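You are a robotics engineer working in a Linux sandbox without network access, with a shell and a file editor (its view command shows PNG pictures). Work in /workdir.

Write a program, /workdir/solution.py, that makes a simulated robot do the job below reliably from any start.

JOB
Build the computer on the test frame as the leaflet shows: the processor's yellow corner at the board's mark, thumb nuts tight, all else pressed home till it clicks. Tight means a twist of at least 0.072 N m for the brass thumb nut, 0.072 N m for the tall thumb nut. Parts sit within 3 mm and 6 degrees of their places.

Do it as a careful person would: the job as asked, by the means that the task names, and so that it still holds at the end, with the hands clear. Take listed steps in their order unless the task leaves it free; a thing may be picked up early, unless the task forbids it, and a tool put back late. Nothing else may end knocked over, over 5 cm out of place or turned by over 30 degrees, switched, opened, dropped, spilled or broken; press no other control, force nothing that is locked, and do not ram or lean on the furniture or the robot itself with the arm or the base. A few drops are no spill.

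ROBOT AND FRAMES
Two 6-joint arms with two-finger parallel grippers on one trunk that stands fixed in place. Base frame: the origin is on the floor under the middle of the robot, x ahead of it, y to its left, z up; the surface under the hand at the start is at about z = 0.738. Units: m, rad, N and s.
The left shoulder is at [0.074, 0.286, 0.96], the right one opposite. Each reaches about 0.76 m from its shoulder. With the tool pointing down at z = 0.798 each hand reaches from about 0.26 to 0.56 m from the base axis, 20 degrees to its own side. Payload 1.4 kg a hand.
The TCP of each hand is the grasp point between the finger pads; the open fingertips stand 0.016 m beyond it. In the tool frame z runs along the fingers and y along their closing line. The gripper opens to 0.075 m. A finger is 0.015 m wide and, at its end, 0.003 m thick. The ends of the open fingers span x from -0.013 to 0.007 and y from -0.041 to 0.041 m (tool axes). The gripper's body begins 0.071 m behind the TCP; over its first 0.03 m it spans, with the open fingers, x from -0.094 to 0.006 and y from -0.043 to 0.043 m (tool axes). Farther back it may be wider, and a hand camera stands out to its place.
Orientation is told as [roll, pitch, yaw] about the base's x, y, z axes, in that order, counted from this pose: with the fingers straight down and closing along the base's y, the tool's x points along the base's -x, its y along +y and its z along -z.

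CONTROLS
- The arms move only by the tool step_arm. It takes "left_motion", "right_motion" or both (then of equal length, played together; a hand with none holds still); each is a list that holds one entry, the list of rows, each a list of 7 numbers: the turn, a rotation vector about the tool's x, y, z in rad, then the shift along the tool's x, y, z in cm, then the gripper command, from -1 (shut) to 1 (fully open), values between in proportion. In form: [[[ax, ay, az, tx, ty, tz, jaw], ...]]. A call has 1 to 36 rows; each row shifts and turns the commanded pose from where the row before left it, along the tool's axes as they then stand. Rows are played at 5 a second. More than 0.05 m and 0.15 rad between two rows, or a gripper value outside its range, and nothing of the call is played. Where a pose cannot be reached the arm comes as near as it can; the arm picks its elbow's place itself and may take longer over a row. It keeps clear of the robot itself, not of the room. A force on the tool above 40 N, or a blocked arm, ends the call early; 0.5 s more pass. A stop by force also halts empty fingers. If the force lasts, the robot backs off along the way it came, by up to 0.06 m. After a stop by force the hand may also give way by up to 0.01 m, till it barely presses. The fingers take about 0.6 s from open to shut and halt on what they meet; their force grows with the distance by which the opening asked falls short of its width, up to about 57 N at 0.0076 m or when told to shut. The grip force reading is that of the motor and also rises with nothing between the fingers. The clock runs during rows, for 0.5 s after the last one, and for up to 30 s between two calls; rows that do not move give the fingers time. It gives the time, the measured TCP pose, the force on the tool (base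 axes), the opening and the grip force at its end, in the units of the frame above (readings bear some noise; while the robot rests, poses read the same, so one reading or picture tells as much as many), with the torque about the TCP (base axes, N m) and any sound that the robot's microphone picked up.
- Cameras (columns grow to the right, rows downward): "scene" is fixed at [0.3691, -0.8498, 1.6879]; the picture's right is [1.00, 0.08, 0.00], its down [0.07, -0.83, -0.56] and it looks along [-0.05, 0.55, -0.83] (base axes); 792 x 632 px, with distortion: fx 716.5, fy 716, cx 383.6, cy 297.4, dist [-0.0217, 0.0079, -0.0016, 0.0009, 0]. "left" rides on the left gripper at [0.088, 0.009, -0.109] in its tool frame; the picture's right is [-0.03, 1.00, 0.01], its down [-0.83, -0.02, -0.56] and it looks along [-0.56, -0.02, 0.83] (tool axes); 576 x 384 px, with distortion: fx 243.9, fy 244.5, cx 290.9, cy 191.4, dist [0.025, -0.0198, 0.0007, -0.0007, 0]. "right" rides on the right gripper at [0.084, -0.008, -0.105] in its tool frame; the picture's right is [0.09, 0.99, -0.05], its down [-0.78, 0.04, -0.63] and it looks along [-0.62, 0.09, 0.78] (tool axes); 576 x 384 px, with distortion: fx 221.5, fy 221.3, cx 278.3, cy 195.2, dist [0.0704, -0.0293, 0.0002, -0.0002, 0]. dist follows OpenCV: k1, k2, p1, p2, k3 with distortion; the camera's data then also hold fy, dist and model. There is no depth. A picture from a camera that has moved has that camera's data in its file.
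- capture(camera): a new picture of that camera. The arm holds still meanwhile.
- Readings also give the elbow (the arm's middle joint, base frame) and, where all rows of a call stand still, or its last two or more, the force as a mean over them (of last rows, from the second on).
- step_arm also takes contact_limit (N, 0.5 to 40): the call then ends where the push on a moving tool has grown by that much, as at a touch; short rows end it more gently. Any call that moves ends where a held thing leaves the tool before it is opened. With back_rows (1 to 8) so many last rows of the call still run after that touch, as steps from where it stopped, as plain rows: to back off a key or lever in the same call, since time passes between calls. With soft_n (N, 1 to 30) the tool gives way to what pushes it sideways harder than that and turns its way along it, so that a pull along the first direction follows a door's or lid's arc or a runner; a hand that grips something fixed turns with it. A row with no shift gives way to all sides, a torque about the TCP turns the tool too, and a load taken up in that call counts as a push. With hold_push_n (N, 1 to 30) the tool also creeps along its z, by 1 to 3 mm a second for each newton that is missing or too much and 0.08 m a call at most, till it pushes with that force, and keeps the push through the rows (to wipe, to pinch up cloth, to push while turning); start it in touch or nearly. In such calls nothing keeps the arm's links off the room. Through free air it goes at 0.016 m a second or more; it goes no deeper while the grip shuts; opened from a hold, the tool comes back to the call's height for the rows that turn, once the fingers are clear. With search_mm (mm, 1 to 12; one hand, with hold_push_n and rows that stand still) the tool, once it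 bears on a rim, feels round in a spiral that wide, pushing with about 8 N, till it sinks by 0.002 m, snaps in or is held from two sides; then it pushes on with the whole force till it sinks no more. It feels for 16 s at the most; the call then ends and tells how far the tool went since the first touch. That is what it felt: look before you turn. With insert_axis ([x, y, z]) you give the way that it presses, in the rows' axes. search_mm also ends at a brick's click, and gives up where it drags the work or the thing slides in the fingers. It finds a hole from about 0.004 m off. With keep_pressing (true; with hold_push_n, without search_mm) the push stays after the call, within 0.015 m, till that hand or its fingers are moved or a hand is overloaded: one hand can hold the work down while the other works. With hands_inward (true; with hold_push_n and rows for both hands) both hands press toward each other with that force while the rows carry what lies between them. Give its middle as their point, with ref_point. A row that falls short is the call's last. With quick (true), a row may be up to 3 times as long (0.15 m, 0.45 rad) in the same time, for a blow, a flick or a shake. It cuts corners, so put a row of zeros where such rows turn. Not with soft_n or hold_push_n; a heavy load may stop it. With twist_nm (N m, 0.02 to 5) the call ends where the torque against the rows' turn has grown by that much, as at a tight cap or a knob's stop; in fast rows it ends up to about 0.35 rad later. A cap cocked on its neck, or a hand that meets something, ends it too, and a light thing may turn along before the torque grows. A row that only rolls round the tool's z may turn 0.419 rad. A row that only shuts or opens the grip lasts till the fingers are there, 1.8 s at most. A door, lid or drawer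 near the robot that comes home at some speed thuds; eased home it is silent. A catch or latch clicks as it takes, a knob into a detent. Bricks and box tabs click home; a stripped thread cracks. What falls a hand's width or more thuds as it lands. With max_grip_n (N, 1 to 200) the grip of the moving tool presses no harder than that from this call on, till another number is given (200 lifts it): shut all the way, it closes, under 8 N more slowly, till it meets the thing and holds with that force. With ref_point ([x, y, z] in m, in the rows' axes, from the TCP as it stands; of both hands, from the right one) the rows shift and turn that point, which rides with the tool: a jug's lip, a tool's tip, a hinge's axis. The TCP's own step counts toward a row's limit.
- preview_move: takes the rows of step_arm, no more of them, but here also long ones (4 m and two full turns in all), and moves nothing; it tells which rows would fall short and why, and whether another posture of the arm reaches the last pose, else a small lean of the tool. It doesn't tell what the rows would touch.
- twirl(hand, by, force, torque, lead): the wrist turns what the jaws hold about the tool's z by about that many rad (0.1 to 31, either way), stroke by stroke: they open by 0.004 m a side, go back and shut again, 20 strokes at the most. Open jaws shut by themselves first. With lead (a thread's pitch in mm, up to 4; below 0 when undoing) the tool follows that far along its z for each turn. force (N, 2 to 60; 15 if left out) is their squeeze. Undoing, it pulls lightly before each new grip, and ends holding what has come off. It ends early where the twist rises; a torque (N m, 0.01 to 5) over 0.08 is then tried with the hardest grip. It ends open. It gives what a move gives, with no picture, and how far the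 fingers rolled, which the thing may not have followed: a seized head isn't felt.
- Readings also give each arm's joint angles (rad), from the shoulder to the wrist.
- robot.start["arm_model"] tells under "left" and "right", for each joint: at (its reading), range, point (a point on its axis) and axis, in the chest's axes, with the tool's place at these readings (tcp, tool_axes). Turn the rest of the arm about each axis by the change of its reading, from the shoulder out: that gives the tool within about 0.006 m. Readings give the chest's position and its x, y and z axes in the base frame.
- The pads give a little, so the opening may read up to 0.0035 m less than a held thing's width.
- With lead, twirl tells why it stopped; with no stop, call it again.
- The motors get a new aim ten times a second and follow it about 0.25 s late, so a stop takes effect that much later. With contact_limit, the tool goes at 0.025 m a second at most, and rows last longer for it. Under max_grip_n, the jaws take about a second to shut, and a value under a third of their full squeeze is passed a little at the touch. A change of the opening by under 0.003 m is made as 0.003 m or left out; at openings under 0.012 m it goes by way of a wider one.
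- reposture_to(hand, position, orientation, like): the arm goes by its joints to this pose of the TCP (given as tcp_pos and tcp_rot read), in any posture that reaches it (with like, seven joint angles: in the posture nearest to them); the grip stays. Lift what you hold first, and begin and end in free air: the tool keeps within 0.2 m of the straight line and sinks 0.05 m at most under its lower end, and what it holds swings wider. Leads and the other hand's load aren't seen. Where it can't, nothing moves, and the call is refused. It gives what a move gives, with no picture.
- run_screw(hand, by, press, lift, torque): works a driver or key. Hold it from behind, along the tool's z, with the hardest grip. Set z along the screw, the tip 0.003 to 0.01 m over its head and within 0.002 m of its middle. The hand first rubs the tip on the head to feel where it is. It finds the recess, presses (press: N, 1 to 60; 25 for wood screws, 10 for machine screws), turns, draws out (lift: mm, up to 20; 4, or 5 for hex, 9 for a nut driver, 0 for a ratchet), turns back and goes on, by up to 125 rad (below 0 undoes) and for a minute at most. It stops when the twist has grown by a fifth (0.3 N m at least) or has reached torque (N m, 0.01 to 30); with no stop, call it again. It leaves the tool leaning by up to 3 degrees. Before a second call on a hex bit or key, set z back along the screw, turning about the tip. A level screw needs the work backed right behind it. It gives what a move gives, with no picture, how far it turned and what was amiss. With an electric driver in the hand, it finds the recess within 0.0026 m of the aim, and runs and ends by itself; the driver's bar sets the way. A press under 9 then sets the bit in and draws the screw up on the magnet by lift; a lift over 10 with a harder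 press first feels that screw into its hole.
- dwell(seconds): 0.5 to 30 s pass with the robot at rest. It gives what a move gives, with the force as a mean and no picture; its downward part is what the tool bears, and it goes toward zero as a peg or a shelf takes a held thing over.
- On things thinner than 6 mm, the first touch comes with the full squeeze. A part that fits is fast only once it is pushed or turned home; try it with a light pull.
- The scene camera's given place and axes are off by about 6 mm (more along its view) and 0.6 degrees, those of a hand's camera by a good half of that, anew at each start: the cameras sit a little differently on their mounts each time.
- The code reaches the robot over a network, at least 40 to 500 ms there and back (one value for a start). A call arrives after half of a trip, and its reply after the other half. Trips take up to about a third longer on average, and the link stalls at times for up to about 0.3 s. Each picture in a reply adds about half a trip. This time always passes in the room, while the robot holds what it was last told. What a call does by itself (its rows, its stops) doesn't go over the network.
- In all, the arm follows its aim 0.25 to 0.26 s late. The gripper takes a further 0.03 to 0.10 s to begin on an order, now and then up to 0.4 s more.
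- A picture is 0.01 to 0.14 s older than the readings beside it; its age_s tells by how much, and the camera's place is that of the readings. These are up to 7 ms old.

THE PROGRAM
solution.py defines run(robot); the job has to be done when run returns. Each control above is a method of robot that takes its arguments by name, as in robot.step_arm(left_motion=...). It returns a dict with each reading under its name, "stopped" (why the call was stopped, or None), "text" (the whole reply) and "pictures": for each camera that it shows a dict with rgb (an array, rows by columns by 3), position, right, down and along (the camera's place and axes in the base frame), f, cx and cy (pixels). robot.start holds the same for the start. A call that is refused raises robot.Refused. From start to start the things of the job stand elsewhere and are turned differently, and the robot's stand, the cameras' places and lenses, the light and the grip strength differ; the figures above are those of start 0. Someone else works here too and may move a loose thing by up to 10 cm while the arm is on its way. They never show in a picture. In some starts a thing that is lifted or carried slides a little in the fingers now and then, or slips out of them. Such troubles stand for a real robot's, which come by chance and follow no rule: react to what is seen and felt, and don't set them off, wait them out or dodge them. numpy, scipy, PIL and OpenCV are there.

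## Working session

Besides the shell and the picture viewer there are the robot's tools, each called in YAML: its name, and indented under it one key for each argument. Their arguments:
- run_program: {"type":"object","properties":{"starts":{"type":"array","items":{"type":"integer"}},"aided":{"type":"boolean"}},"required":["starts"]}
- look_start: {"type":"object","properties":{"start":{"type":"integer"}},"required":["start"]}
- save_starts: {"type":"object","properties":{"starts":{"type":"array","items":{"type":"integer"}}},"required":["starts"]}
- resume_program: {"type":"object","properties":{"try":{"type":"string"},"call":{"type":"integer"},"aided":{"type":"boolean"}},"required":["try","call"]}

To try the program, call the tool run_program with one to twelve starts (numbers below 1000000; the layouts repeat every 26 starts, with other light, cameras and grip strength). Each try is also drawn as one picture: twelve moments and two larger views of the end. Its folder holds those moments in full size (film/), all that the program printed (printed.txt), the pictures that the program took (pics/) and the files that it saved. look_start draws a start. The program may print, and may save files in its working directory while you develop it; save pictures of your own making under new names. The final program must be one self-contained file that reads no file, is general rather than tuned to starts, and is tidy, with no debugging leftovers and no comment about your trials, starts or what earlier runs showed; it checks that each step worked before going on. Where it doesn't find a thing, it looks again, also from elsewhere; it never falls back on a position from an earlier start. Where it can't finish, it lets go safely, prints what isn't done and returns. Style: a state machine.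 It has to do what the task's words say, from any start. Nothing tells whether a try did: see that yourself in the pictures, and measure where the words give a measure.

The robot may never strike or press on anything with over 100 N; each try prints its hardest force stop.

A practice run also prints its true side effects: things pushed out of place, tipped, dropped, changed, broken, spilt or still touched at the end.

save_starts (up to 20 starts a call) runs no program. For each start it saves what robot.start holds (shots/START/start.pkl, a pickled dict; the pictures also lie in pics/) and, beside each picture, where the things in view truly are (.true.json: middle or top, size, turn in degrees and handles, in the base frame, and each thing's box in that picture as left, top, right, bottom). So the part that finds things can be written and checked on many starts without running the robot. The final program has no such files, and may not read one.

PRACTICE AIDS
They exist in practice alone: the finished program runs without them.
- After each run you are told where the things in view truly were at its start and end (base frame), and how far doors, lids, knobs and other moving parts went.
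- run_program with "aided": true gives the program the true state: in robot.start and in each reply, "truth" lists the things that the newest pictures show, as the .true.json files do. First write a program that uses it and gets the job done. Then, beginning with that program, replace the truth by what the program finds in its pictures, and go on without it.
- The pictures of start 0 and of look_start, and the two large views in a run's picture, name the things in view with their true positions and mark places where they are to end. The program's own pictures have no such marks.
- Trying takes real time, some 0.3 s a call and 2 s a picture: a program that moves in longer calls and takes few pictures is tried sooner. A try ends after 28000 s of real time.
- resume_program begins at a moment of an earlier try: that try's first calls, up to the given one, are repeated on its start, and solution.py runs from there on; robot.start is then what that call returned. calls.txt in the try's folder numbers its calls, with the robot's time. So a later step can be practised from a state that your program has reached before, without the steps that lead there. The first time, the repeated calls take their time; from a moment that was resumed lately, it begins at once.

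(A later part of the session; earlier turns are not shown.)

```bash
cd /workdir && cat src/j_transfer.py
```

```text
# ---------------------------------------------------------------------------------------------
# Choosing hand and grasp, and where to set a part down when one grasp cannot do it all
# ---------------------------------------------------------------------------------------------

STAND_OFF, ARMS_LENGTH, LEG_COST = 0.035, 0.07, 2.5
ORIENTATIONS = Rotation.from_quat(np.random.default_rng(0).normal(size=(1500, 4))).as_matrix()
SLIDES = np.array([shift(distance * way[:3, 0]) @ turn(2, angle * DEG) for distance in (0, 0.018, 0.034, 0.06, 0.09, 0.12, 0.16)
                   for way in yaws(12 if distance else 1) for angle in (0, -10, 10, -20, 20, -35, 35, -50, 50)])


def backed_off(poses, distance=STAND_OFF):
    """Where a hand comes from to take hold, and goes to after letting go: back along the fingers, and up."""
    return shift(distance * unit(UP - poses[..., :3, 2])) @ poses


def gape(world, grasp, skew=0.0):
    """How far the jaws open to pass over a part that is skewed against them by some angle."""
    return min(round(grasp.width * world.size / np.cos(skew) + 0.022 * np.tan(skew) + 0.009, 3), FULL_OPENING)


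class Leg:
    """What one hand does with a part. It takes the part turned some way round, with the hand off the grasp by a
    misfit. It brings the part to a station, to a meeting with the other hand's grasp, or some way round to its seat.
    With no grasp, it draws the part to a station from the pose `touch`."""

    def __init__(self, arm, grasp, turned=UPRIGHT, misfit=UPRIGHT):
        self.arm, self.grasp, self.turned, self.misfit = arm, grasp, turned, misfit
        self.station = self.meeting = self.taker = self.way = self.touch = None


class Grips:
    """The cost of holding a part with each arm and grasp, for any poses of the part."""

    def __init__(self, world, thing, grasps=None):
        self.world, self.thing, self.grasps = world, thing, grasps or thing.kind.grasps
        self.tools = np.array([grasp.tool(world.size) for grasp in self.grasps])
        if isinstance(thing.parent, Arm):
            self.tools[self.grasps.index(thing.grasp)] = inverse(thing.pose.T)
        self.clutter = Clutter.around(world, but=[thing])
        self.clutter.level = np.clip(apply(thing.T, thing.shape.corners)[:, 2].min(), world.level - 0.003, world.level)
        own = np.array([[grasp.cost + thing.failures[arm.hand, grasp] for grasp in self.grasps] for arm in world.arms])
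        self.own = self.by_clearance(self.tools[None], own[None], Clutter(-np.inf, [(np.eye(4), thing.shape.blocks)]))[0]

    def by_reach(self, hands):
        """Costs by pose, arm and grasp, of hand poses given by pose and grasp."""
        lean, slant = angle_from_up(-hands[..., :3, 2]), abs(hands[..., 2, 1])
        costs = np.stack([np.where((lean < 1.2) & (slant < 0.65), lean ** 2 + 4 * slant, np.inf)] * 2, 1) + self.own
        for a, arm in enumerate(self.world.arms):
            for height in (0, 0.025):
                p, g = np.nonzero(np.isfinite(costs[:, a]))
                room = arm.room(raised(hands[p, g], height))
                costs[p, a, g] += np.where(room > 0.03, 5 * np.maximum(0.25 - room, 0), np.inf)
        return costs

    def by_clearance(self, hands, costs, clutter, skew=0.0):
        """These costs, raised where the hand comes close to clutter."""
        costs, openings = costs.copy(), np.array([gape(self.world, grasp, skew) for grasp in self.grasps])
        for (a, arm), opening in itertools.product(enumerate(self.world.arms), np.unique(openings)):
            balls = hand_balls(arm, opening)
            balls[:, 3] += 0.03 * np.maximum(-balls[:, 2], 0)
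            pairs = np.argwhere(np.isfinite(costs[:, a]) & (openings == opening))
            for p, g in (batch.T for batch in np.array_split(pairs, len(pairs) // 1000 + 1)):
                gap = clutter.gap(hands[p, g], balls, 0.002)
                if clutter is self.clutter:
                    gap = np.minimum(gap, clutter.gap(backed_off(hands[p, g], 0.02), balls, 0.002))
                costs[p, a, g] += np.where(gap > -0.001, 400 * (0.002 - gap), np.inf)
        return costs

    def at(self, T):
        """Costs by arm and grasp of holding the part in a pose, and the ways round that cost least."""
        hands = (T @ self.thing.kind.turns)[:, None] @ self.tools
        costs = self.by_clearance(hands, self.by_reach(hands), self.clutter)
        return costs.min(0), self.thing.kind.turns[costs.argmin(0)]

    def taking(self):
        """Like at(), for the part as it lies, with the misfits that the closing jaws put right."""
        hands = (self.thing.T @ self.thing.kind.turns)[:, None] @ self.tools
        bites = shift(np.array([grasp.bite for grasp in self.grasps]))
        pivots, wide = shift((hands @ bites)[..., :3, 3]), np.array([grasp.width > 0.025 for grasp in self.grasps])
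        best, turned, misfits = np.full(self.own.shape, np.inf), *np.zeros((2, *self.own.shape, 4, 4))
        if isinstance(self.thing.parent, Arm):
            best[self.world.arms.index(self.thing.parent), self.grasps.index(self.thing.grasp)] = 0
            return best, turned + UPRIGHT, misfits + UPRIGHT
        for skew, side in itertools.product(np.arange(0, 36 if self.thing.parent is self.world.table else 1, 7) * DEG, (1, -1)):
            skewed = pivots @ turn(2, side * skew) @ inverse(pivots) @ hands
            costs = self.by_reach(skewed) + 12 * skew + np.where(wide & (skew > 0.3), np.inf, 0)
            costs = self.by_clearance(skewed, np.where(costs < best, costs, np.inf), self.clutter, skew)
            better, way = costs.min(0) < best, costs.argmin(0)
            best[better], turned[better] = costs.min(0)[better], self.thing.kind.turns[way][better]
            misfits[better] = (inverse(hands) @ skewed)[way, np.arange(len(wide))][better]
        return best, turned, misfits


def free_spots(world, thing, shunned=()):
    """Places on the table with room for a part, spread out: the roomiest, then tighter ones that both arms reach.

    shunned: circles to keep out of."""
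    spots = np.array(list(itertools.product(np.arange(0.2, 0.66, 0.02), np.arange(-0.6, 0.61, 0.02), [world.level + 0.01])))
    clutter, chart = Clutter.around(world, but=[thing]), world.chart
    clutter.level = -np.inf
    room = np.minimum(clutter.gap(shift(spots), np.zeros((1, 4)), 0.2), chart.to_edge[chart.cells(spots)])
    for middle, radius in shunned:
        room = np.minimum(room, norm(spots[:, :2] - middle[:2]) - radius)
    stretch = np.max([norm(spots[:, :2] - place[:2]) for place in SHOULDER.values()], 0)
    roomy = np.minimum(room - thing.shape.radius, 0.06) - 0.02 * norm(spots[:, :2] - (0.36, 0))
    shared = np.minimum(room - 0.6 * thing.shape.radius, 0.03) - 0.1 * np.maximum(stretch - 0.52, 0) - (stretch > 0.63)
    chosen = []
    for merits, most in ((roomy, 16), (shared, 22)):
        for spot in spots[np.argsort(-merits)[:(merits > 0.012).sum()]]:
            if len(chosen) < most and all(norm(spot - other) > 0.03 + 0.15 * norm(spot[:2] - (0.36, 0)) for other in chosen):
                chosen.append(spot)
    return np.array(chosen).reshape(-1, 3)


def stations(world, thing, shunned=()):
    """Poses in which a part may be set down on the table."""
    shape, poses, beside = thing.shape, [], Clutter(-np.inf, Clutter.around(world, but=[thing]).groups, world.chart)
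    for spot, rest in itertools.product(free_spots(world, thing, shunned), thing.kind.rests[list(thing.kind.stable)]):
        height = world.level - ((shape.corners - shape.middle) @ rest[2, :3]).min()
        ways = yaws(12)[:max(12 // len(thing.kind.turns), 1) if rest[2, 2] > 0.9 else 12]
        lying = shift((*spot[:2], height)) @ ways @ rest @ shift(-shape.middle)
        poses += list(lying[beside.gap(lying, part_balls(shape)) > 0.009])
    return [T for T in poses if thing.parent is not world.table or astray(thing.T, T @ thing.kind.turns).min() > 0.3]


@functools.cache
def passing_costs(world, kind):
    """Costs, by the left hand's grasp and the right hand's, of passing a part from one to the other."""
    tools = np.array([grasp.tool(world.size) for grasp in kind.grasps])
    openings = np.array([gape(world, grasp) for grasp in kind.grasps])
    facing = tools[:, :3, 2] @ tools[:, :3, 2].T
    gaps = np.zeros_like(facing)
    for left, right in itertools.product(np.unique(openings), repeat=2):
        blocks, balls = np.vstack([Shape(finger_solids(left)).blocks, HAND_BLOCKS[1:]]), hand_balls(world.arms[1], right)
        balls[:, 3] += 0.15 * np.maximum(-balls[:, 2], 0)
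        for g in np.flatnonzero(openings == left):
            others = (openings == right) & (facing[g] < 0.6)
            gaps[g, others] = Clutter(-np.inf, [(tools[g], blocks)]).gap(tools[others], balls, 0.012)
    return np.where(gaps > 0.003, LEG_COST + 150 * (0.012 - gaps) + (facing + 0.2) ** 2, np.inf)


def meeting(world, thing, grasps):
    """A pose in the air, over the table if may be, in which the left and the right hand can hold a part with these grasps."""
    def clear(arm, hand, other_hand):
        way, balls = hand @ shift([(0, 0, 0), (0, 0, -ARMS_LENGTH)]), hand_balls(arm, 0.03)
        other_arm = Clutter(-np.inf, [forearm(world.other(arm), other_hand)])
        return clutter.gap(way, balls).min() > 0.025 and other_arm.gap(way, balls, 0.07).min() > 0.06

    places = [(x, y, world.level + z) for x in (0.3, 0.37, 0.44) for y in (-0.1, 0, 0.1) for z in (0.15, 0.2)]
    poses = (shift(places)[:, None] @ pose(ORIENTATIONS, np.zeros((len(ORIENTATIONS), 3))) @ shift(-thing.shape.middle)).reshape(-1, 4, 4)
    over_table, clutter = world.chart.to_edge[world.chart.cells(np.array(places))], Clutter.around(world, but=[thing])
    costs = np.repeat(15 * np.maximum(0.06 - over_table, 0), len(ORIENTATIONS))
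    for arm, grasp in zip(world.arms, grasps):
        hands = poses @ grasp.tool(world.size)
        room = np.minimum(arm.room(hands), arm.room(hands @ shift((0, 0, -ARMS_LENGTH))))
        costs += np.where(room > 0.15, 4 * np.maximum(0.5 - room, 0), np.inf) + (1 + (hands @ arm.mount.T)[:, 2, 2]) ** 2
    for k in np.argsort(costs)[:min(np.isfinite(costs).sum(), 40)]:
        left, right = (poses[k] @ grasp.tool(world.size) for grasp in grasps)
        if clear(world.arms[0], left, right) and clear(world.arms[1], right, left):
            return poses[k], costs[k]
    return None, np.inf


class Route:
    """The cheapest way to bring a part to a pose. Where circles are shunned, it first goes to a station outside them.

    A hold is an arm with a grasp, numbered arm by arm. The hold changes at stations on the table or from hand to
    hand; each such change is checked in full only once it is part of the cheapest way."""

    def __init__(self, world, thing, goal, shunned=()):
        self.world, self.thing, self.shunned, self.grips = world, thing, shunned, Grips(world, thing)
        self.taking, self.turned, self.misfits = self.grips.taking()
        self.ending, self.ways = self.grips.at(goal)
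        steepness = np.array([max(abs(grasp.lean) - 0.7, 0) for grasp in self.grips.grasps])
        self.count, self.ending = len(steepness), 1.5 * self.ending + 20 * thing.kind.clicks * steepness ** 2
        if isinstance(thing.parent, Arm) and thing.failures[thing.parent.hand, thing.grasp] >= 2:
            self.ending[self.taking == 0] += 4 * LEG_COST
        roundabout = shunned or not (self.taking + self.ending).min() < self.taking.min() + self.ending.min() + LEG_COST
        self.places = stations(world, thing, shunned) if roundabout else []
        turns = thing.kind.turns[::len(thing.kind.turns) // 12 or 1]
        self.holding = np.array([self.grips.by_reach((T @ turns)[:, None] @ self.grips.tools).min(0).ravel() for T in self.places]
                                + [np.full(2 * self.count, np.inf)])
        self.passing = np.full((2 * self.count, 2 * self.count), np.inf)
        if roundabout and thing.kind not in NUTS:
            costs = passing_costs(world, thing.kind) + (self.grips.own[0][:, None] + self.grips.own[1]) / 4
            costs += 3 * LEG_COST * (not thing.kind.handed)
            self.passing[:self.count, self.count:], self.passing[self.count:, :self.count] = costs, costs.T
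            self.passing[np.tile([grasp.bite[2] > TIP * MM for grasp in self.grips.grasps], 2)] += 3 * LEG_COST
        self.station_ways, self.meetings = {}, {}

    def cheapest(self):
        """The holds of the cheapest way, each with the station at which it ends, if at any."""
        onward, choices = self.ending.ravel(), []
        for legs_before in (3, 2, 1, 0):
            leaving = self.holding + onward
            options = self.holding + leaving.min(1)[:, None] + LEG_COST
            if legs_before or not self.shunned:
                options = np.vstack([options, self.passing + onward[:, None], self.ending.ravel()])
            onward = options.min(0)
            choices.insert(0, (options.argmin(0), leaving.argmin(1)))
        hold, way = (self.taking.ravel() + onward).argmin(), []
        self.cost = self.taking.ravel()[hold] + onward[hold]
        for chosen, leavers in choices if np.isfinite(self.cost) else ():
            station = chosen[hold] if chosen[hold] < len(self.holding) else None
            way.append((hold, station))
            hold = chosen[hold] - len(self.holding) if station is None else leavers[station]
            if hold == 2 * self.count:
                return way
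        return way + [(hold, None)] if way else []

    def checked(self, way):
        """Whether all changes of hold on a way have been checked. If not, the first that was not is checked now."""
        for (hold, station), (after, _) in zip(way, way[1:] + [(None, None)]):
            if station is not None and station not in self.station_ways:
                costs, ways = self.grips.at(self.places[station])
                self.holding[station], self.station_ways[station] = costs.ravel(), ways.reshape(-1, 4, 4)
                return False
            if station is None and after is not None and (hold, after) not in self.meetings:
                T, cost = meeting(self.world, self.thing, [self.grips.grasps[k % self.count] for k in sorted((hold, after))])
                self.meetings[hold, after] = self.meetings[after, hold] = T
                self.passing[[hold, after], [after, hold]] += max(cost - 1.5, 0) / 2
                return False
        return True

    def first_leg(self):
        way = self.cheapest()
        while not self.checked(way):
            way = self.cheapest()
        if not way:
            return None
        (hold, station), grasps = way[0], self.grips.grasps
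        a, g = divmod(hold, self.count)
        self.thing.note = '%.1f ' % self.cost + ''.join('LR'[k // self.count] + '%.0f' % (grasps[k % self.count].lean / DEG) + str((grasps[k % self.count].point * 1e3).round().astype(int).tolist()).replace(' ', '') + ('=' if s is None else '_') for k, s in way) + ('~%.0f' % (norm(to_twist(self.misfits[a, g])[:3]) / DEG)).replace('~0', '')  #DBG
        leg = Leg(self.world.arms[a], grasps[g], self.turned[a, g], self.misfits[a, g])
        if station is not None:
            leg.station = self.places[station] @ self.station_ways[station][hold]
        elif len(way) > 1:
            leg.meeting, leg.taker = self.meetings[hold, way[1][0]], grasps[way[1][0] % self.count]
        else:
            leg.way = self.ways[a, g]
        return leg


def astray(home, T):
    """How far pose(s) of a thing are from where it first stood, as a share of what may remain at the end."""
    moved = to_twist(inverse(home) @ T)
    return np.maximum(norm(moved[..., :3]) / (30 * DEG), norm(moved[..., 3:]) / 0.05)


def clear_slides(world, thing, poses):
    """Whether a thing, with all that it carries, can slide to each of some poses; and the clutter that stays behind."""
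    load = [one for one in world.known() if thing in one.chain()]
    clutter, chart = Clutter.around(world, but=load), world.chart
    widest = max(load, key=lambda one: one.shape.radius)
    points = apply(inverse(thing.T) @ widest.T, part_balls(widest.shape)[:, :3])
    balls, beside = np.c_[points, np.zeros(len(points))], Clutter(-np.inf, clutter.groups, chart)
    least = min(0.012, beside.gap(thing.T, balls) - 0.001)
    inside = chart.to_edge[chart.cells(poses[:, :3, 3])] >= min(widest.shape.radius, chart.to_edge[chart.cells(thing.T[:3, 3])])
    return np.array([ok and beside.gap(straight(thing.T, T, 0.02), balls).min() > least for ok, T in zip(inside, poses)]), clutter


def sliding(world, thing, riders=(), leeway=0.75):
    """The leg that slides a thing to where parts that ride on it, each given with its pose, are best within reach.
    None if it stands well enough."""
    home = thing.T if thing.home is None else min(thing.home @ thing.lookalikes, key=lambda T: -np.trace(inverse(T) @ thing.T))
    poses = np.array([thing.T, *home @ SLIDES])
    far = astray(home, poses)
    costs = np.where(far < leeway, far + 1.5 * (far > 0.75), np.inf)
    for rider, T in riders:
        grips, some = Grips(world, rider), np.isfinite(costs)
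        hands = (T @ rider.kind.turns[::len(rider.kind.turns) // 12 or 1])[:, None] @ grips.tools
        cramped = grips.by_clearance(hands, np.zeros((len(hands), *grips.own.shape)), grips.clutter)
        reach = grips.by_reach(((poses[some] @ inverse(thing.T))[:, None, None] @ hands).reshape(-1, *hands.shape[1:]))
        costs[some] += 2 * (reach.reshape(some.sum(), -1) + np.minimum(cramped.ravel(), 6)).min(1)
        costs += 40 * np.maximum(remoteness(poses @ inverse(thing.T) @ T) - 0.54, 0) * (rider.kind in NUTS)
    order = np.argsort(costs)[:min((costs < costs[0] - 1).sum(), 250)]
    if not len(order):
        return None
    grips, (clear, clutter) = Grips(world, thing), clear_slides(world, thing, poses[order])
    taking, hands = grips.at(thing.T)[0], poses[order, None] @ grips.tools
    totals = grips.by_clearance(hands, grips.by_reach(hands) + taking + np.where(clear, 2 * costs[order], np.inf)[:, None, None], clutter)
    if not np.isfinite(totals.min()):
        return None
    k, a, g = np.unravel_index(totals.argmin(), totals.shape)
    leg = Leg(world.arms[a], grips.grasps[g])
    leg.station = poses[order[k]]
    trace('slide', 'LR'[a], grips.grasps[g].lean / DEG, grips.grasps[g].width * 1e3, to_twist(inverse(thing.T) @ leg.station)[2:5] * (57, 1e3, 1e3), costs[0], costs[order[k]], taking[a, g])  #DBG
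    return leg


def dragging(world, thing):
    """The leg in which shut fingertips, set behind a part or a ledge of it, draw it nearer. None if there is none."""
    arm = min(world.arms, key=lambda arm: norm(thing.middle - SHOULDER[arm.hand]))
    back, grips, balls = inward(arm, shift(thing.middle)), Grips(world, thing), hand_balls(arm, 0)
    leans = turn(1, -np.array([40, 50, 56]) * DEG)[:, None] @ turn(2, np.array([-90, 90]) * DEG)
    tips = (turn(2, np.arctan2(-back[1], -back[0])) @ leans @ DOWN @ shift(-END * MM * UP)).reshape(-1, 4, 4)
    behind, heights = np.arange(-0.01, min(thing.shape.radius, 0.04) + 0.025, 0.003), world.level + np.arange(0.001, 0.04, 0.0015)
    part, best, best_merit = Clutter(world.level, [(thing.T, thing.shape.blocks)]), None, -np.inf
    for way in turn(2, np.arange(-75, 76, 15) * DEG)[:, :3, :3] @ back:
        moves = shift(np.outer((0.025, 0.05, 0.075), way))
        clear = clear_slides(world, thing, moves @ thing.T)[0]
        if not clear.any():
            continue
        move = moves[clear][-1]
        gain = 40 * move[:3, 3] @ back - 0.3 * min(grips.at(move @ thing.T)[0].min(), 7)
        for tip in tips:
            hands = shift((thing.middle * (1, 1, 0) - np.outer(behind, way))[:, None] + np.outer(heights, UP)) @ tip
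            hands = hands[np.arange(len(behind)), (part.gap(hands, balls, 0.001) > 0).argmax(1)]
            ledges = np.maximum.accumulate(hands[:, 2, 3]) - hands[:, 2, 3]
            passage = shift(np.outer((0, 0.5, 1), move[:3, 3]))[:, None] @ raised(hands, 0.002)
            usable = (arm.room(passage).min(0) > 0.02) & (grips.clutter.gap(passage, balls).min(0) > 0.002)
            merits = np.where(usable, gain + 500 * np.minimum(ledges, 0.008) - 20 * behind + tip[2, 2] ** 2, -np.inf)
            if merits.max() > best_merit:
                best, best_merit = Leg(arm, None), merits.max()
                best.station, best.touch = move @ thing.T, hands[merits.argmax()]
                best.note = move[:2, 3] * 1e3, behind[merits.argmax()] * 1e3, ledges[merits.argmax()] * 1e3, angle_from_up(-tip[:3, 2]) / DEG, arm.room(best.touch) * 1e3  #DBG
    trace('drag', *best.note if best else ())  #DBG
    return best
```

```bash
cd /workdir && cat src/k_finding.py src/h_world.py
```

```text
# ---------------------------------------------------------------------------------------------
# Finding the parts and the free table
# ---------------------------------------------------------------------------------------------

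class Sighting:
    """A place in a view that looks like a part of some kind, lying in the pose `rest`."""

    def __init__(self, world, view, kind, rest, wobble):
        self.view, self.rest, self.wobble = view, rest, wobble
        shape, others, eye = kind.shape.scaled(world.size), world.bodies(view), inverse(view.arm.camera().T)
        self.place, step = apply(rest, shape.middle[None])[0], shape.radius / MM / 8 + 1
        self.extent = np.cov(apply(rest, shape.corners).T)
        doubt = play(rest, shift(self.place), (2 + wobble, 2 + wobble, 6), (step, step, 4))
        pixels = step * MM * view.focal[0] / norm((eye @ rest)[:3, 3])
        self.fit = Fit(view, shape, eye @ rest, doubt, others, [reach for reach in (20, 10, 5) if reach < 2.5 * pixels] + [3, 2])
        self.colour = colour_match(view, shape, self.fit.pose, others) if self.fit.quality > 0.3 else 0
        self.score = self.fit.quality * self.colour * min(self.fit.length / 50, 1) ** 0.5


def spot(world, view, things, strayed):
    """The likeliest sightings of parts of one kind. One that has strayed may lie in any way, off its holder,
    or askew on top of other things."""
    def resting(level, rests, bases):
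        open_pixels = view.uncovered(world.bodies(view, bases))
        ground = view.wooden(view.features) | (open_pixels > view.uncovered(world.bodies(view)))
        return likely_poses(view, view.arm.camera().T, kind, world.size, rests, level, open_pixels, ground)

    kind, count = things[0].kind, len(things) + 1
    for thing in things:
        if thing.hint is not None and apply(thing.hint, thing.shape.corners)[:, 2].min() > world.level + 0.015:
            yield Sighting(world, view, kind, thing.hint, 8)
    holders, all_rests = world.of_kind(TRAY, CARRIER), range(len(kind.rests))
    for perch, rests in ({kind.perch: range(kind.usual_rests)} | ({0.0: all_rests} if strayed else {})).items():
        for rest in itertools.islice(resting(world.level + perch * world.size, rests, holders), count * len(rests)):
            yield Sighting(world, view, kind, rest, kind.wobble)
    for base in (one for one in world.known() if strayed and one.kind.deck and one.shape.radius > kind.shape.radius):
        poses = resting(base.T[2, 3] + base.kind.deck * world.size, all_rests, [base])
        above = (rest for rest in poses if (abs(apply(inverse(base.T) @ rest, kind.shape.middle[None])) < base.shape.high)[0, :2].all())
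        for rest in itertools.islice(above, len(all_rests)):
            yield Sighting(world, view, kind, rest, 10)


def strongest_group(world, sightings):
    """The sightings that agree on the likeliest pose, the best first; their weight; and those of other places."""
    places, extents = np.array([s.place for s in sightings]), np.array([s.extent.ravel() for s in sightings])
    doubts = np.array([np.trace(world.belief.covariance(world.seen_from(s.view, world.belief.certain(s.rest)).J)[3:, 3:])
                       for s in sightings])
    together = norm(places[:, None] - places) < 0.008 + 2 * np.sqrt(doubts[:, None] + doubts)
    alike = together & (norm(extents[:, None] - extents) < 0.5 * norm(extents)) & (abs(places[:, None, 2] - places[:, 2]) < 0.003)
    weights = alike @ np.array([sighting.score ** 2 for sighting in sightings])
    group = sorted(itertools.compress(sightings, alike[weights.argmax()]), key=lambda sighting: -sighting.score)
    return group, np.sqrt(weights.max()), list(itertools.compress(sightings, ~together[weights.argmax()]))


def adopt(world, thing, group):
    """Take a group of sightings for a thing. Yields views with fits that agree on the thing's axes."""
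    thing.attach(world.table, world.table.placed() @ (inverse(world.table.T) @ group[0].rest))
    tilt = thing.wobble = group[0].wobble
    thing.pose.loosen(thing.play(shift(thing.middle), (tilt, tilt, 20), (60, 60, 0.4 + tilt / 5)))
    thing.evidence[:] = 0
    labels = (thing.lookalikes[:, None] @ thing.kind.turns).reshape(-1, 4, 4)
    for sighting in group:
        view, angles = sighting.view, norm(to_twist(inverse(thing.T) @ sighting.rest @ labels)[:, :3])
        fit = Fit(view, thing.shape, sighting.fit.pose @ labels[angles.argmin()], thing.play(shift(thing.middle), 2, 4),
                  world.bodies(view, [thing]))
        if angles.min() < 0.4 and fit.quality > 0.35:
            yield view, thing, fit


def confirm(world, thing, views):
    """Settle which way round a newly found thing lies. Returns views with fits that bear it out; none if most deny it."""
    for settled in (False, True):
        seen, denials = [], 0
        for view in views:
            doubt, others = thing.play(shift(thing.middle), 1.5, 3), world.bodies(view, [thing])
            fit = Fit(view, thing.shape, inverse(view.arm.camera().T) @ thing.T, doubt, others)
            if fit.length > 15 and fit.quality > 0.4:
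                seen.append((view, thing, fit if settled else world.tell_apart(view, thing, fit, doubt, others)))
            denials += fit.length > 40 and fit.quality < 0.25
    return seen if len(seen) > denials else []


def sightings_of(world, views, things, strayed=False):
    return [sighting for view in views for sighting in spot(world, view, things, strayed) if sighting.score > 0.1]


def whereabouts(world, views, kind):
    """Roughly where pictures most surely show a part of some kind. None if they show none."""
    sightings = sightings_of(world, views, world.of_kind(kind))
    group, weight, _ = strongest_group(world, sightings) if sightings else ([], 0, [])
    return group[0].place if weight > 0.2 else None


def discover(world, views, wanted, strayed=False, near=None):
    """Look in pictures for those of some things that are missing, and learn the arms' errors on the way."""
    def measure():
        for view, thing, fit in fits:
            seen = world.seen_from(view, thing.placed())
            fit.resize(thing.shape)
            J, miss, information = world.reading(seen, fit)
            yield J, miss, blunted(information, play(seen.T, np.eye(4), 0.2, 1))

    missing = {kind: [thing for thing in wanted if thing.kind is kind and not thing.parent] for kind in KIT}
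    spotted = {kind: [one for one in sightings_of(world, views, things, strayed) if near is None or norm(one.place - near) < 0.13]
               for kind, things in missing.items() if things}
    fits, found = [], []
    for kind, sightings in spotted.items():
        for thing in missing[kind]:
            group, weight, sightings = strongest_group(world, sightings) if sightings else ([], 0, [])
            thing.weight = weight  #DBG
            if weight > 0.2:
                found.append(thing)
                fits += adopt(world, thing, group)
        kind.next = strongest_group(world, sightings)[1] if sightings else 0  #DBG
    world.belief.adjust(measure)
    fits = []
    for thing in found:
        confirmed = confirm(world, thing, views)
        fits += confirmed
        thing.parent = thing.parent if confirmed else None
    world.belief.P = world.belief.adjust(measure)
    for thing in found:
        if thing.kind is PROCESSOR and thing.parent and thing.T[2, 3] > world.level + 0.006:
            world.of_kind(CARRIER)[0].attach(world.table, thing.placed() @ world.sized((0, 0, -11.2)))
    lodge(world, world.of_kind(TRAY)[0])


def slot_in(tray, module):
    """Each long slot of the stand takes just one module. One in the outer slot tells which way round the stand is."""
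    along, across = module.pose.T[:2, 3]
    module.pose.T = shift((-along, 0, 0)) @ module.pose.T
    module.evidence *= abs(along) < 0.006
    if sum(rider.kind is MEMORY and abs(rider.pose.T[1, 3] - across) < 0.015 for rider in tray.riders()) > 1:
        module.lose()
    elif abs(across) > 0.031:
        tray.relabel(tray.lookalikes[int(across < 0)])
        tray.evidence[1] = -300


def lodge(world, tray):
    """Parts that stand on the slotted stand move with it."""
    for thing in world.of_kind(MEMORY, STICK):
        if tray.found and thing.parent is world.table and angle_from_up(thing.T[:3, 2]) < 0.3:
            if (abs((inverse(tray.T) @ thing.T)[:2, 3]) < tray.shape.high[:2] + 0.008).all():
                thing.attach(tray, covariance=spread((1.5, 0.1, 1), (2, 2, 0.1)), seated=True)
                if thing.kind is MEMORY and abs(thing.pose.T[0, 0]) > 0.98:
                    slot_in(tray, thing)


class Chart:
    """Map of the table top: how far each place is from its edge, and from anything large that is not a part."""

    CELL, CORNER, SHAPE = 0.01, np.array([-0.2, -1.1]), (160, 220)

    def __init__(self, world, views):
        places = np.argwhere(np.ones(self.SHAPE)) * self.CELL + self.CORNER
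        looks, votes = np.zeros((2, *self.SHAPE))
        for view in views:
            seen = apply(inverse(view.arm.camera().T), np.c_[places, np.full(len(places), world.level)])
            cells = view.cells(view.project(seen).reshape(*self.SHAPE, 2))
            shown = view.uncovered(world.bodies(view))[cells]
            looks += shown
            votes += shown * view.wooden(view.features[cells])
        wood = np.uint8(votes > 0.3 * looks)
        _, pieces, sizes, _ = cv2.connectedComponentsWithStats(cv2.erode(wood, np.ones((3, 3))))
        largest = np.argwhere(pieces == 1 + sizes[1:, cv2.CC_STAT_AREA].argmax())
        parts = np.transpose(self.cells(np.array([thing.middle for thing in world.known()])))
        top = cv2.fillConvexPoly(np.zeros_like(wood), cv2.convexHull(np.int32(np.vstack([largest, parts])[:, ::-1])), 1)
        strange = cv2.morphologyEx(top * (1 - wood) * (looks > 0), cv2.MORPH_OPEN, cv2.getStructuringElement(cv2.MORPH_ELLIPSE, (7, 7)))
        strange = cv2.dilate(strange, np.ones((5, 5))) * (1 - wood) * (looks > 0)
        self.to_edge, self.to_strange = ((cv2.distanceTransform(mask, cv2.DIST_L2, 5) - 0.5) * self.CELL for mask in (top, 1 - strange))

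    def cells(self, points):
        whole = np.clip((points[..., :2] - self.CORNER) / self.CELL + 0.5, 0, np.array(self.SHAPE) - 1).astype(int)
        return whole[..., 0], whole[..., 1]


# ---------------------------------------------------------------------------------------------
# What is known of the things on the table, kept up to date from the hands' pictures
# ---------------------------------------------------------------------------------------------

class Thing:
    """A part whose pose is kept against its parent: the table, an arm or another thing. No parent: not found."""

    def __init__(self, world, kind):
        self.world, self.kind = world, kind
        self.parent, self.grasp, self.hint, self.home, self.seated = None, None, None, None, False
        self.pose = UnknownPose(world.belief, np.eye(4), 0.0)
        self.evidence, self.looks, self.failures = np.zeros(len(kind.lookalikes)), 0, collections.Counter()
        self.wobble = kind.wobble

    def support(self):
        if self.parent is None:
            raise Setback(f"the {self.kind.name} has been lost from sight")
        return self.parent

    def placed(self):
        return self.support().placed() @ self.pose.placed()

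    @property
    def T(self):
        return self.support().T @ self.pose.T

    @property
    def found(self):
        return self.parent.found if isinstance(self.parent, Thing) else self.parent is not None

    @property
    def shape(self):
        return self.kind.shape.scaled(self.world.size)

    @property
    def middle(self):
        return apply(self.T, self.shape.middle[None])[0]

    @property
    def lookalikes(self):
        return pose(self.kind.lookalikes[:, :3, :3], self.kind.lookalikes[:, :3, 3] * self.world.size)

    @property
    def certainty(self):
        """How strong the evidence is that the part lies this way round."""
        return -self.evidence[1:].max(initial=-np.inf)

    def chain(self):
        """The things that carry this one, the lowest first, and then this one."""
        return [*(self.parent.chain() if isinstance(self.parent, Thing) else ()), self]

    def riders(self):
        return [thing for thing in self.world.things if thing.parent is self]

    def attach(self, parent, placed=None, covariance=0.0, seated=False):
        self.pose.assign(parent.placed().inverse() @ (placed or self.placed()), covariance)
        self.parent, self.seated = parent, seated

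    def lose(self):
        """Forget the pose, but for a hint of where to look."""
        for rider in self.riders() if self.kind is TRAY else ():
            rider.lose()
        self.hint, self.parent = self.T if self.found else self.hint, None

    def relabel(self, turned):
        """Give the part other axes of its own, without moving it."""
        self.pose.assign(self.pose.placed() @ turned, 0.0)
        for rider in self.riders():
            rider.pose.assign(self.world.belief.certain(inverse(turned)) @ rider.pose.placed(), 0.0)

    def play(self, axes, degrees, millimetres):
        return play(self.T, axes, degrees, millimetres)

    def freedom(self):
        """How the part may have moved unnoticed: sliding between the fingers, or on what it lies on."""
        if isinstance(self.parent, Arm):
            give = 0.4 if self.kind is MEMORY else 1.5
            return self.play(self.parent.T @ shift((0, 0, 0.01)), (give, 8, give), (3, 0.4, 3))
        if self.seated:
            return self.play(shift(self.middle), 0.01, (0.15, 0.15, 0.01))
        tilt = 1.5 if isinstance(self.parent, Thing) else self.wobble
        return self.play(shift(self.middle), (tilt, tilt, 5), (4, 4, min(tilt, 1)))


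def range_doubt(T, middle):
    """Covariance of what a camera tells poorly of a small, far thing at a pose: its distance and its slant."""
    ray = middle - inverse(T)[:3, 3]
    along, A = np.outer(unit(ray), unit(ray)), adjoint(shift(middle)) * (ray @ ray)
    return A @ np.block([[0.8 ** 2 * (np.eye(3) - along), 0 * along], [0 * along, 0.06 ** 2 * along]]) @ A.T


class World:
    def __init__(self, robot, kinds):
        self.belief = Belief()
        trunk = UnknownPose(self.belief, shift((0, 0, 0.9)), spread((0.7, 1, 0), 0))
        self.arms = [Arm(robot, hand, self.belief, trunk) for hand in SHOULDER]
        self.scale = Unknown(self.belief, [0.97], 0.04)
        self.table = UnknownPose(self.belief, shift((0, 0, 0.74)), spread(0, (0, 0, 8)))
        self.things = [Thing(self, kind) for kind in kinds]
        self.chart = None

    @property
    def size(self):
        return self.scale.value[0]

    @property
    def level(self):
        return self.table.T[2, 3]

    def sized(self, place):
        """A shift given in mm at full size."""
        offset = np.array(place) * MM
        return Placed(shift(offset * self.size), np.outer(np.r_[0, 0, 0, offset], self.scale.J))

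    def known(self, but=()):
        return [thing for thing in self.things if thing.found and thing not in but]

    def of_kind(self, *kinds):
        return [thing for thing in self.things if thing.kind in kinds]

    def held_by(self, arm):
        return next((thing for thing in self.things if thing.parent is arm), None)

    def other(self, arm):
        return self.arms[arm is self.arms[0]]

    def bodies(self, view, but=()):
        """Shapes and poses, in the camera's axes, of all that may show in a view."""
        eye = inverse(view.arm.T @ view.arm.mount.T)
        hands = [(shape, eye @ arm.T) for arm, shape in view.hands]
        return [*hands, (SHOULDER_BAR, eye), *[(thing.shape, eye @ thing.T) for thing in self.known(but)]]

    def look(self, arm):
        """A new picture, with the arms as they stand now."""
        view = View(arm.capture(), arm.tint, np.median(arm.woods, 0))
        arm.woods.append(view.wood)
        view.hands = [(copy.copy(one), Shape(finger_solids(one.opening) + palm_solids(one.opening))) for one in (arm, self.other(arm))]
        view.arm = view.hands[0][0]
        return view

    def seen_from(self, view, placed):
        """A pose in the camera's axes. A kit that is larger than believed looks nearer."""
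        seen = view.arm.camera().inverse() @ placed
        seen.J[3:] -= np.outer(seen.T[:3, 3] @ seen.T[:3, :3] / self.size, self.scale.J)
        return seen

    def reading(self, seen, fit):
        """A fit as a measurement for the filter."""
        damping = np.linalg.inv(self.belief.covariance(seen.J) + spread(2, 3)) * 0.1
        miss = to_twist(inverse(seen.T) @ fit.pose) + np.linalg.solve(fit.information + damping, fit.gradient)
        return seen.J, miss, fit.information / 4

    def learn(self, J, miss, information):
        self.belief.update(J, miss, information / max(1, self.belief.surprise(J, miss, information) / 14) ** 2)

    def see_fingers(self, view):
        """The fingers in a picture tell where the camera sits on the hand."""
        seen = view.arm.mount.placed().inverse()
        fit = Fit(view, Shape(finger_solids(view.arm.opening)), seen.T, self.belief.covariance(seen.J) + spread(0.3, 1),
                  [(Shape(palm_solids(view.arm.opening)), seen.T)], (12, 6, 3, 2))
        self.last = fit, 0, 0  #DBG
        if fit.quality > 0.55:
            J, miss, information = self.reading(seen, fit)
            self.learn(J, miss, blunted(information, play(np.eye(4), shift((0, 0, 0.012)), 1.2, 0.4)))

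    def tell_apart(self, view, thing, fit, doubt, others):
        """Add to the evidence on which way round a thing lies, and return the fit for the likeliest way."""
        fits = [fit] + [Fit(view, thing.shape, fit.pose @ turned, doubt, others, (5, 3, 2)) for turned in thing.lookalikes[1:]]
        thing.evidence += lookalike_evidence(view, thing.shape, [one.pose for one in fits], others)
        thing.evidence += [one.quality * min(fit.length, 150) for one in fits]
        best = thing.evidence.argmax()
        thing.relabel(thing.lookalikes[best])
        thing.evidence = np.roll(thing.evidence, -best) - thing.evidence[best]
        return fits[best]

    def track(self, view, thing):
        """Refine a thing's pose. True: it is there; False: it is not; None: the view does not show its place."""
        held, freedom = isinstance(thing.parent, Arm), thing.freedom()
        seen, shape, others = self.seen_from(view, thing.placed()), thing.shape, self.bodies(view, [thing])
        doubt = 2 * self.belief.covariance(seen.J) + spread(0.3, 0.5)
        fit = search(view, shape, seen.T, doubt, others)
        if fit.length < 15:
            return None
        if fit.quality < 0.55 or self.belief.surprise(*self.reading(seen, fit)) > 12:
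            moved = search(view, shape, fit.pose, doubt + freedom, others)
            fit = moved if moved.quality > fit.quality + (0.1 if held else 0.02) else fit
        self.last = fit, self.belief.surprise(*self.reading(seen, fit)), self.reading(seen, fit)[1]  #DBG
        if fit.quality + (0.4 * max(colour_match(view, shape, fit.pose, others), 0) if thing.kind in NUTS else 0) < 0.4:
            return False
        if not held and thing.certainty < 400:
            fit = self.tell_apart(view, thing, fit, doubt + 0.1 * freedom, others)
        J, miss, information = self.reading(self.seen_from(view, thing.placed()), fit)
        if held and view.arm.hand != thing.parent.hand:
            information = blunted(information, range_doubt(fit.pose, shape.middle))
        for share in (0.03, 0.2, 1, 4):
            if fit.quality > 0.5 and self.belief.surprise(J, miss, information) > 14:
                thing.pose.loosen(share * freedom)
                thing.looks = 0
        thing.looks = thing.looks + 1 if held else 1
        self.learn(J, miss, information / thing.looks ** 2)
        return True
```

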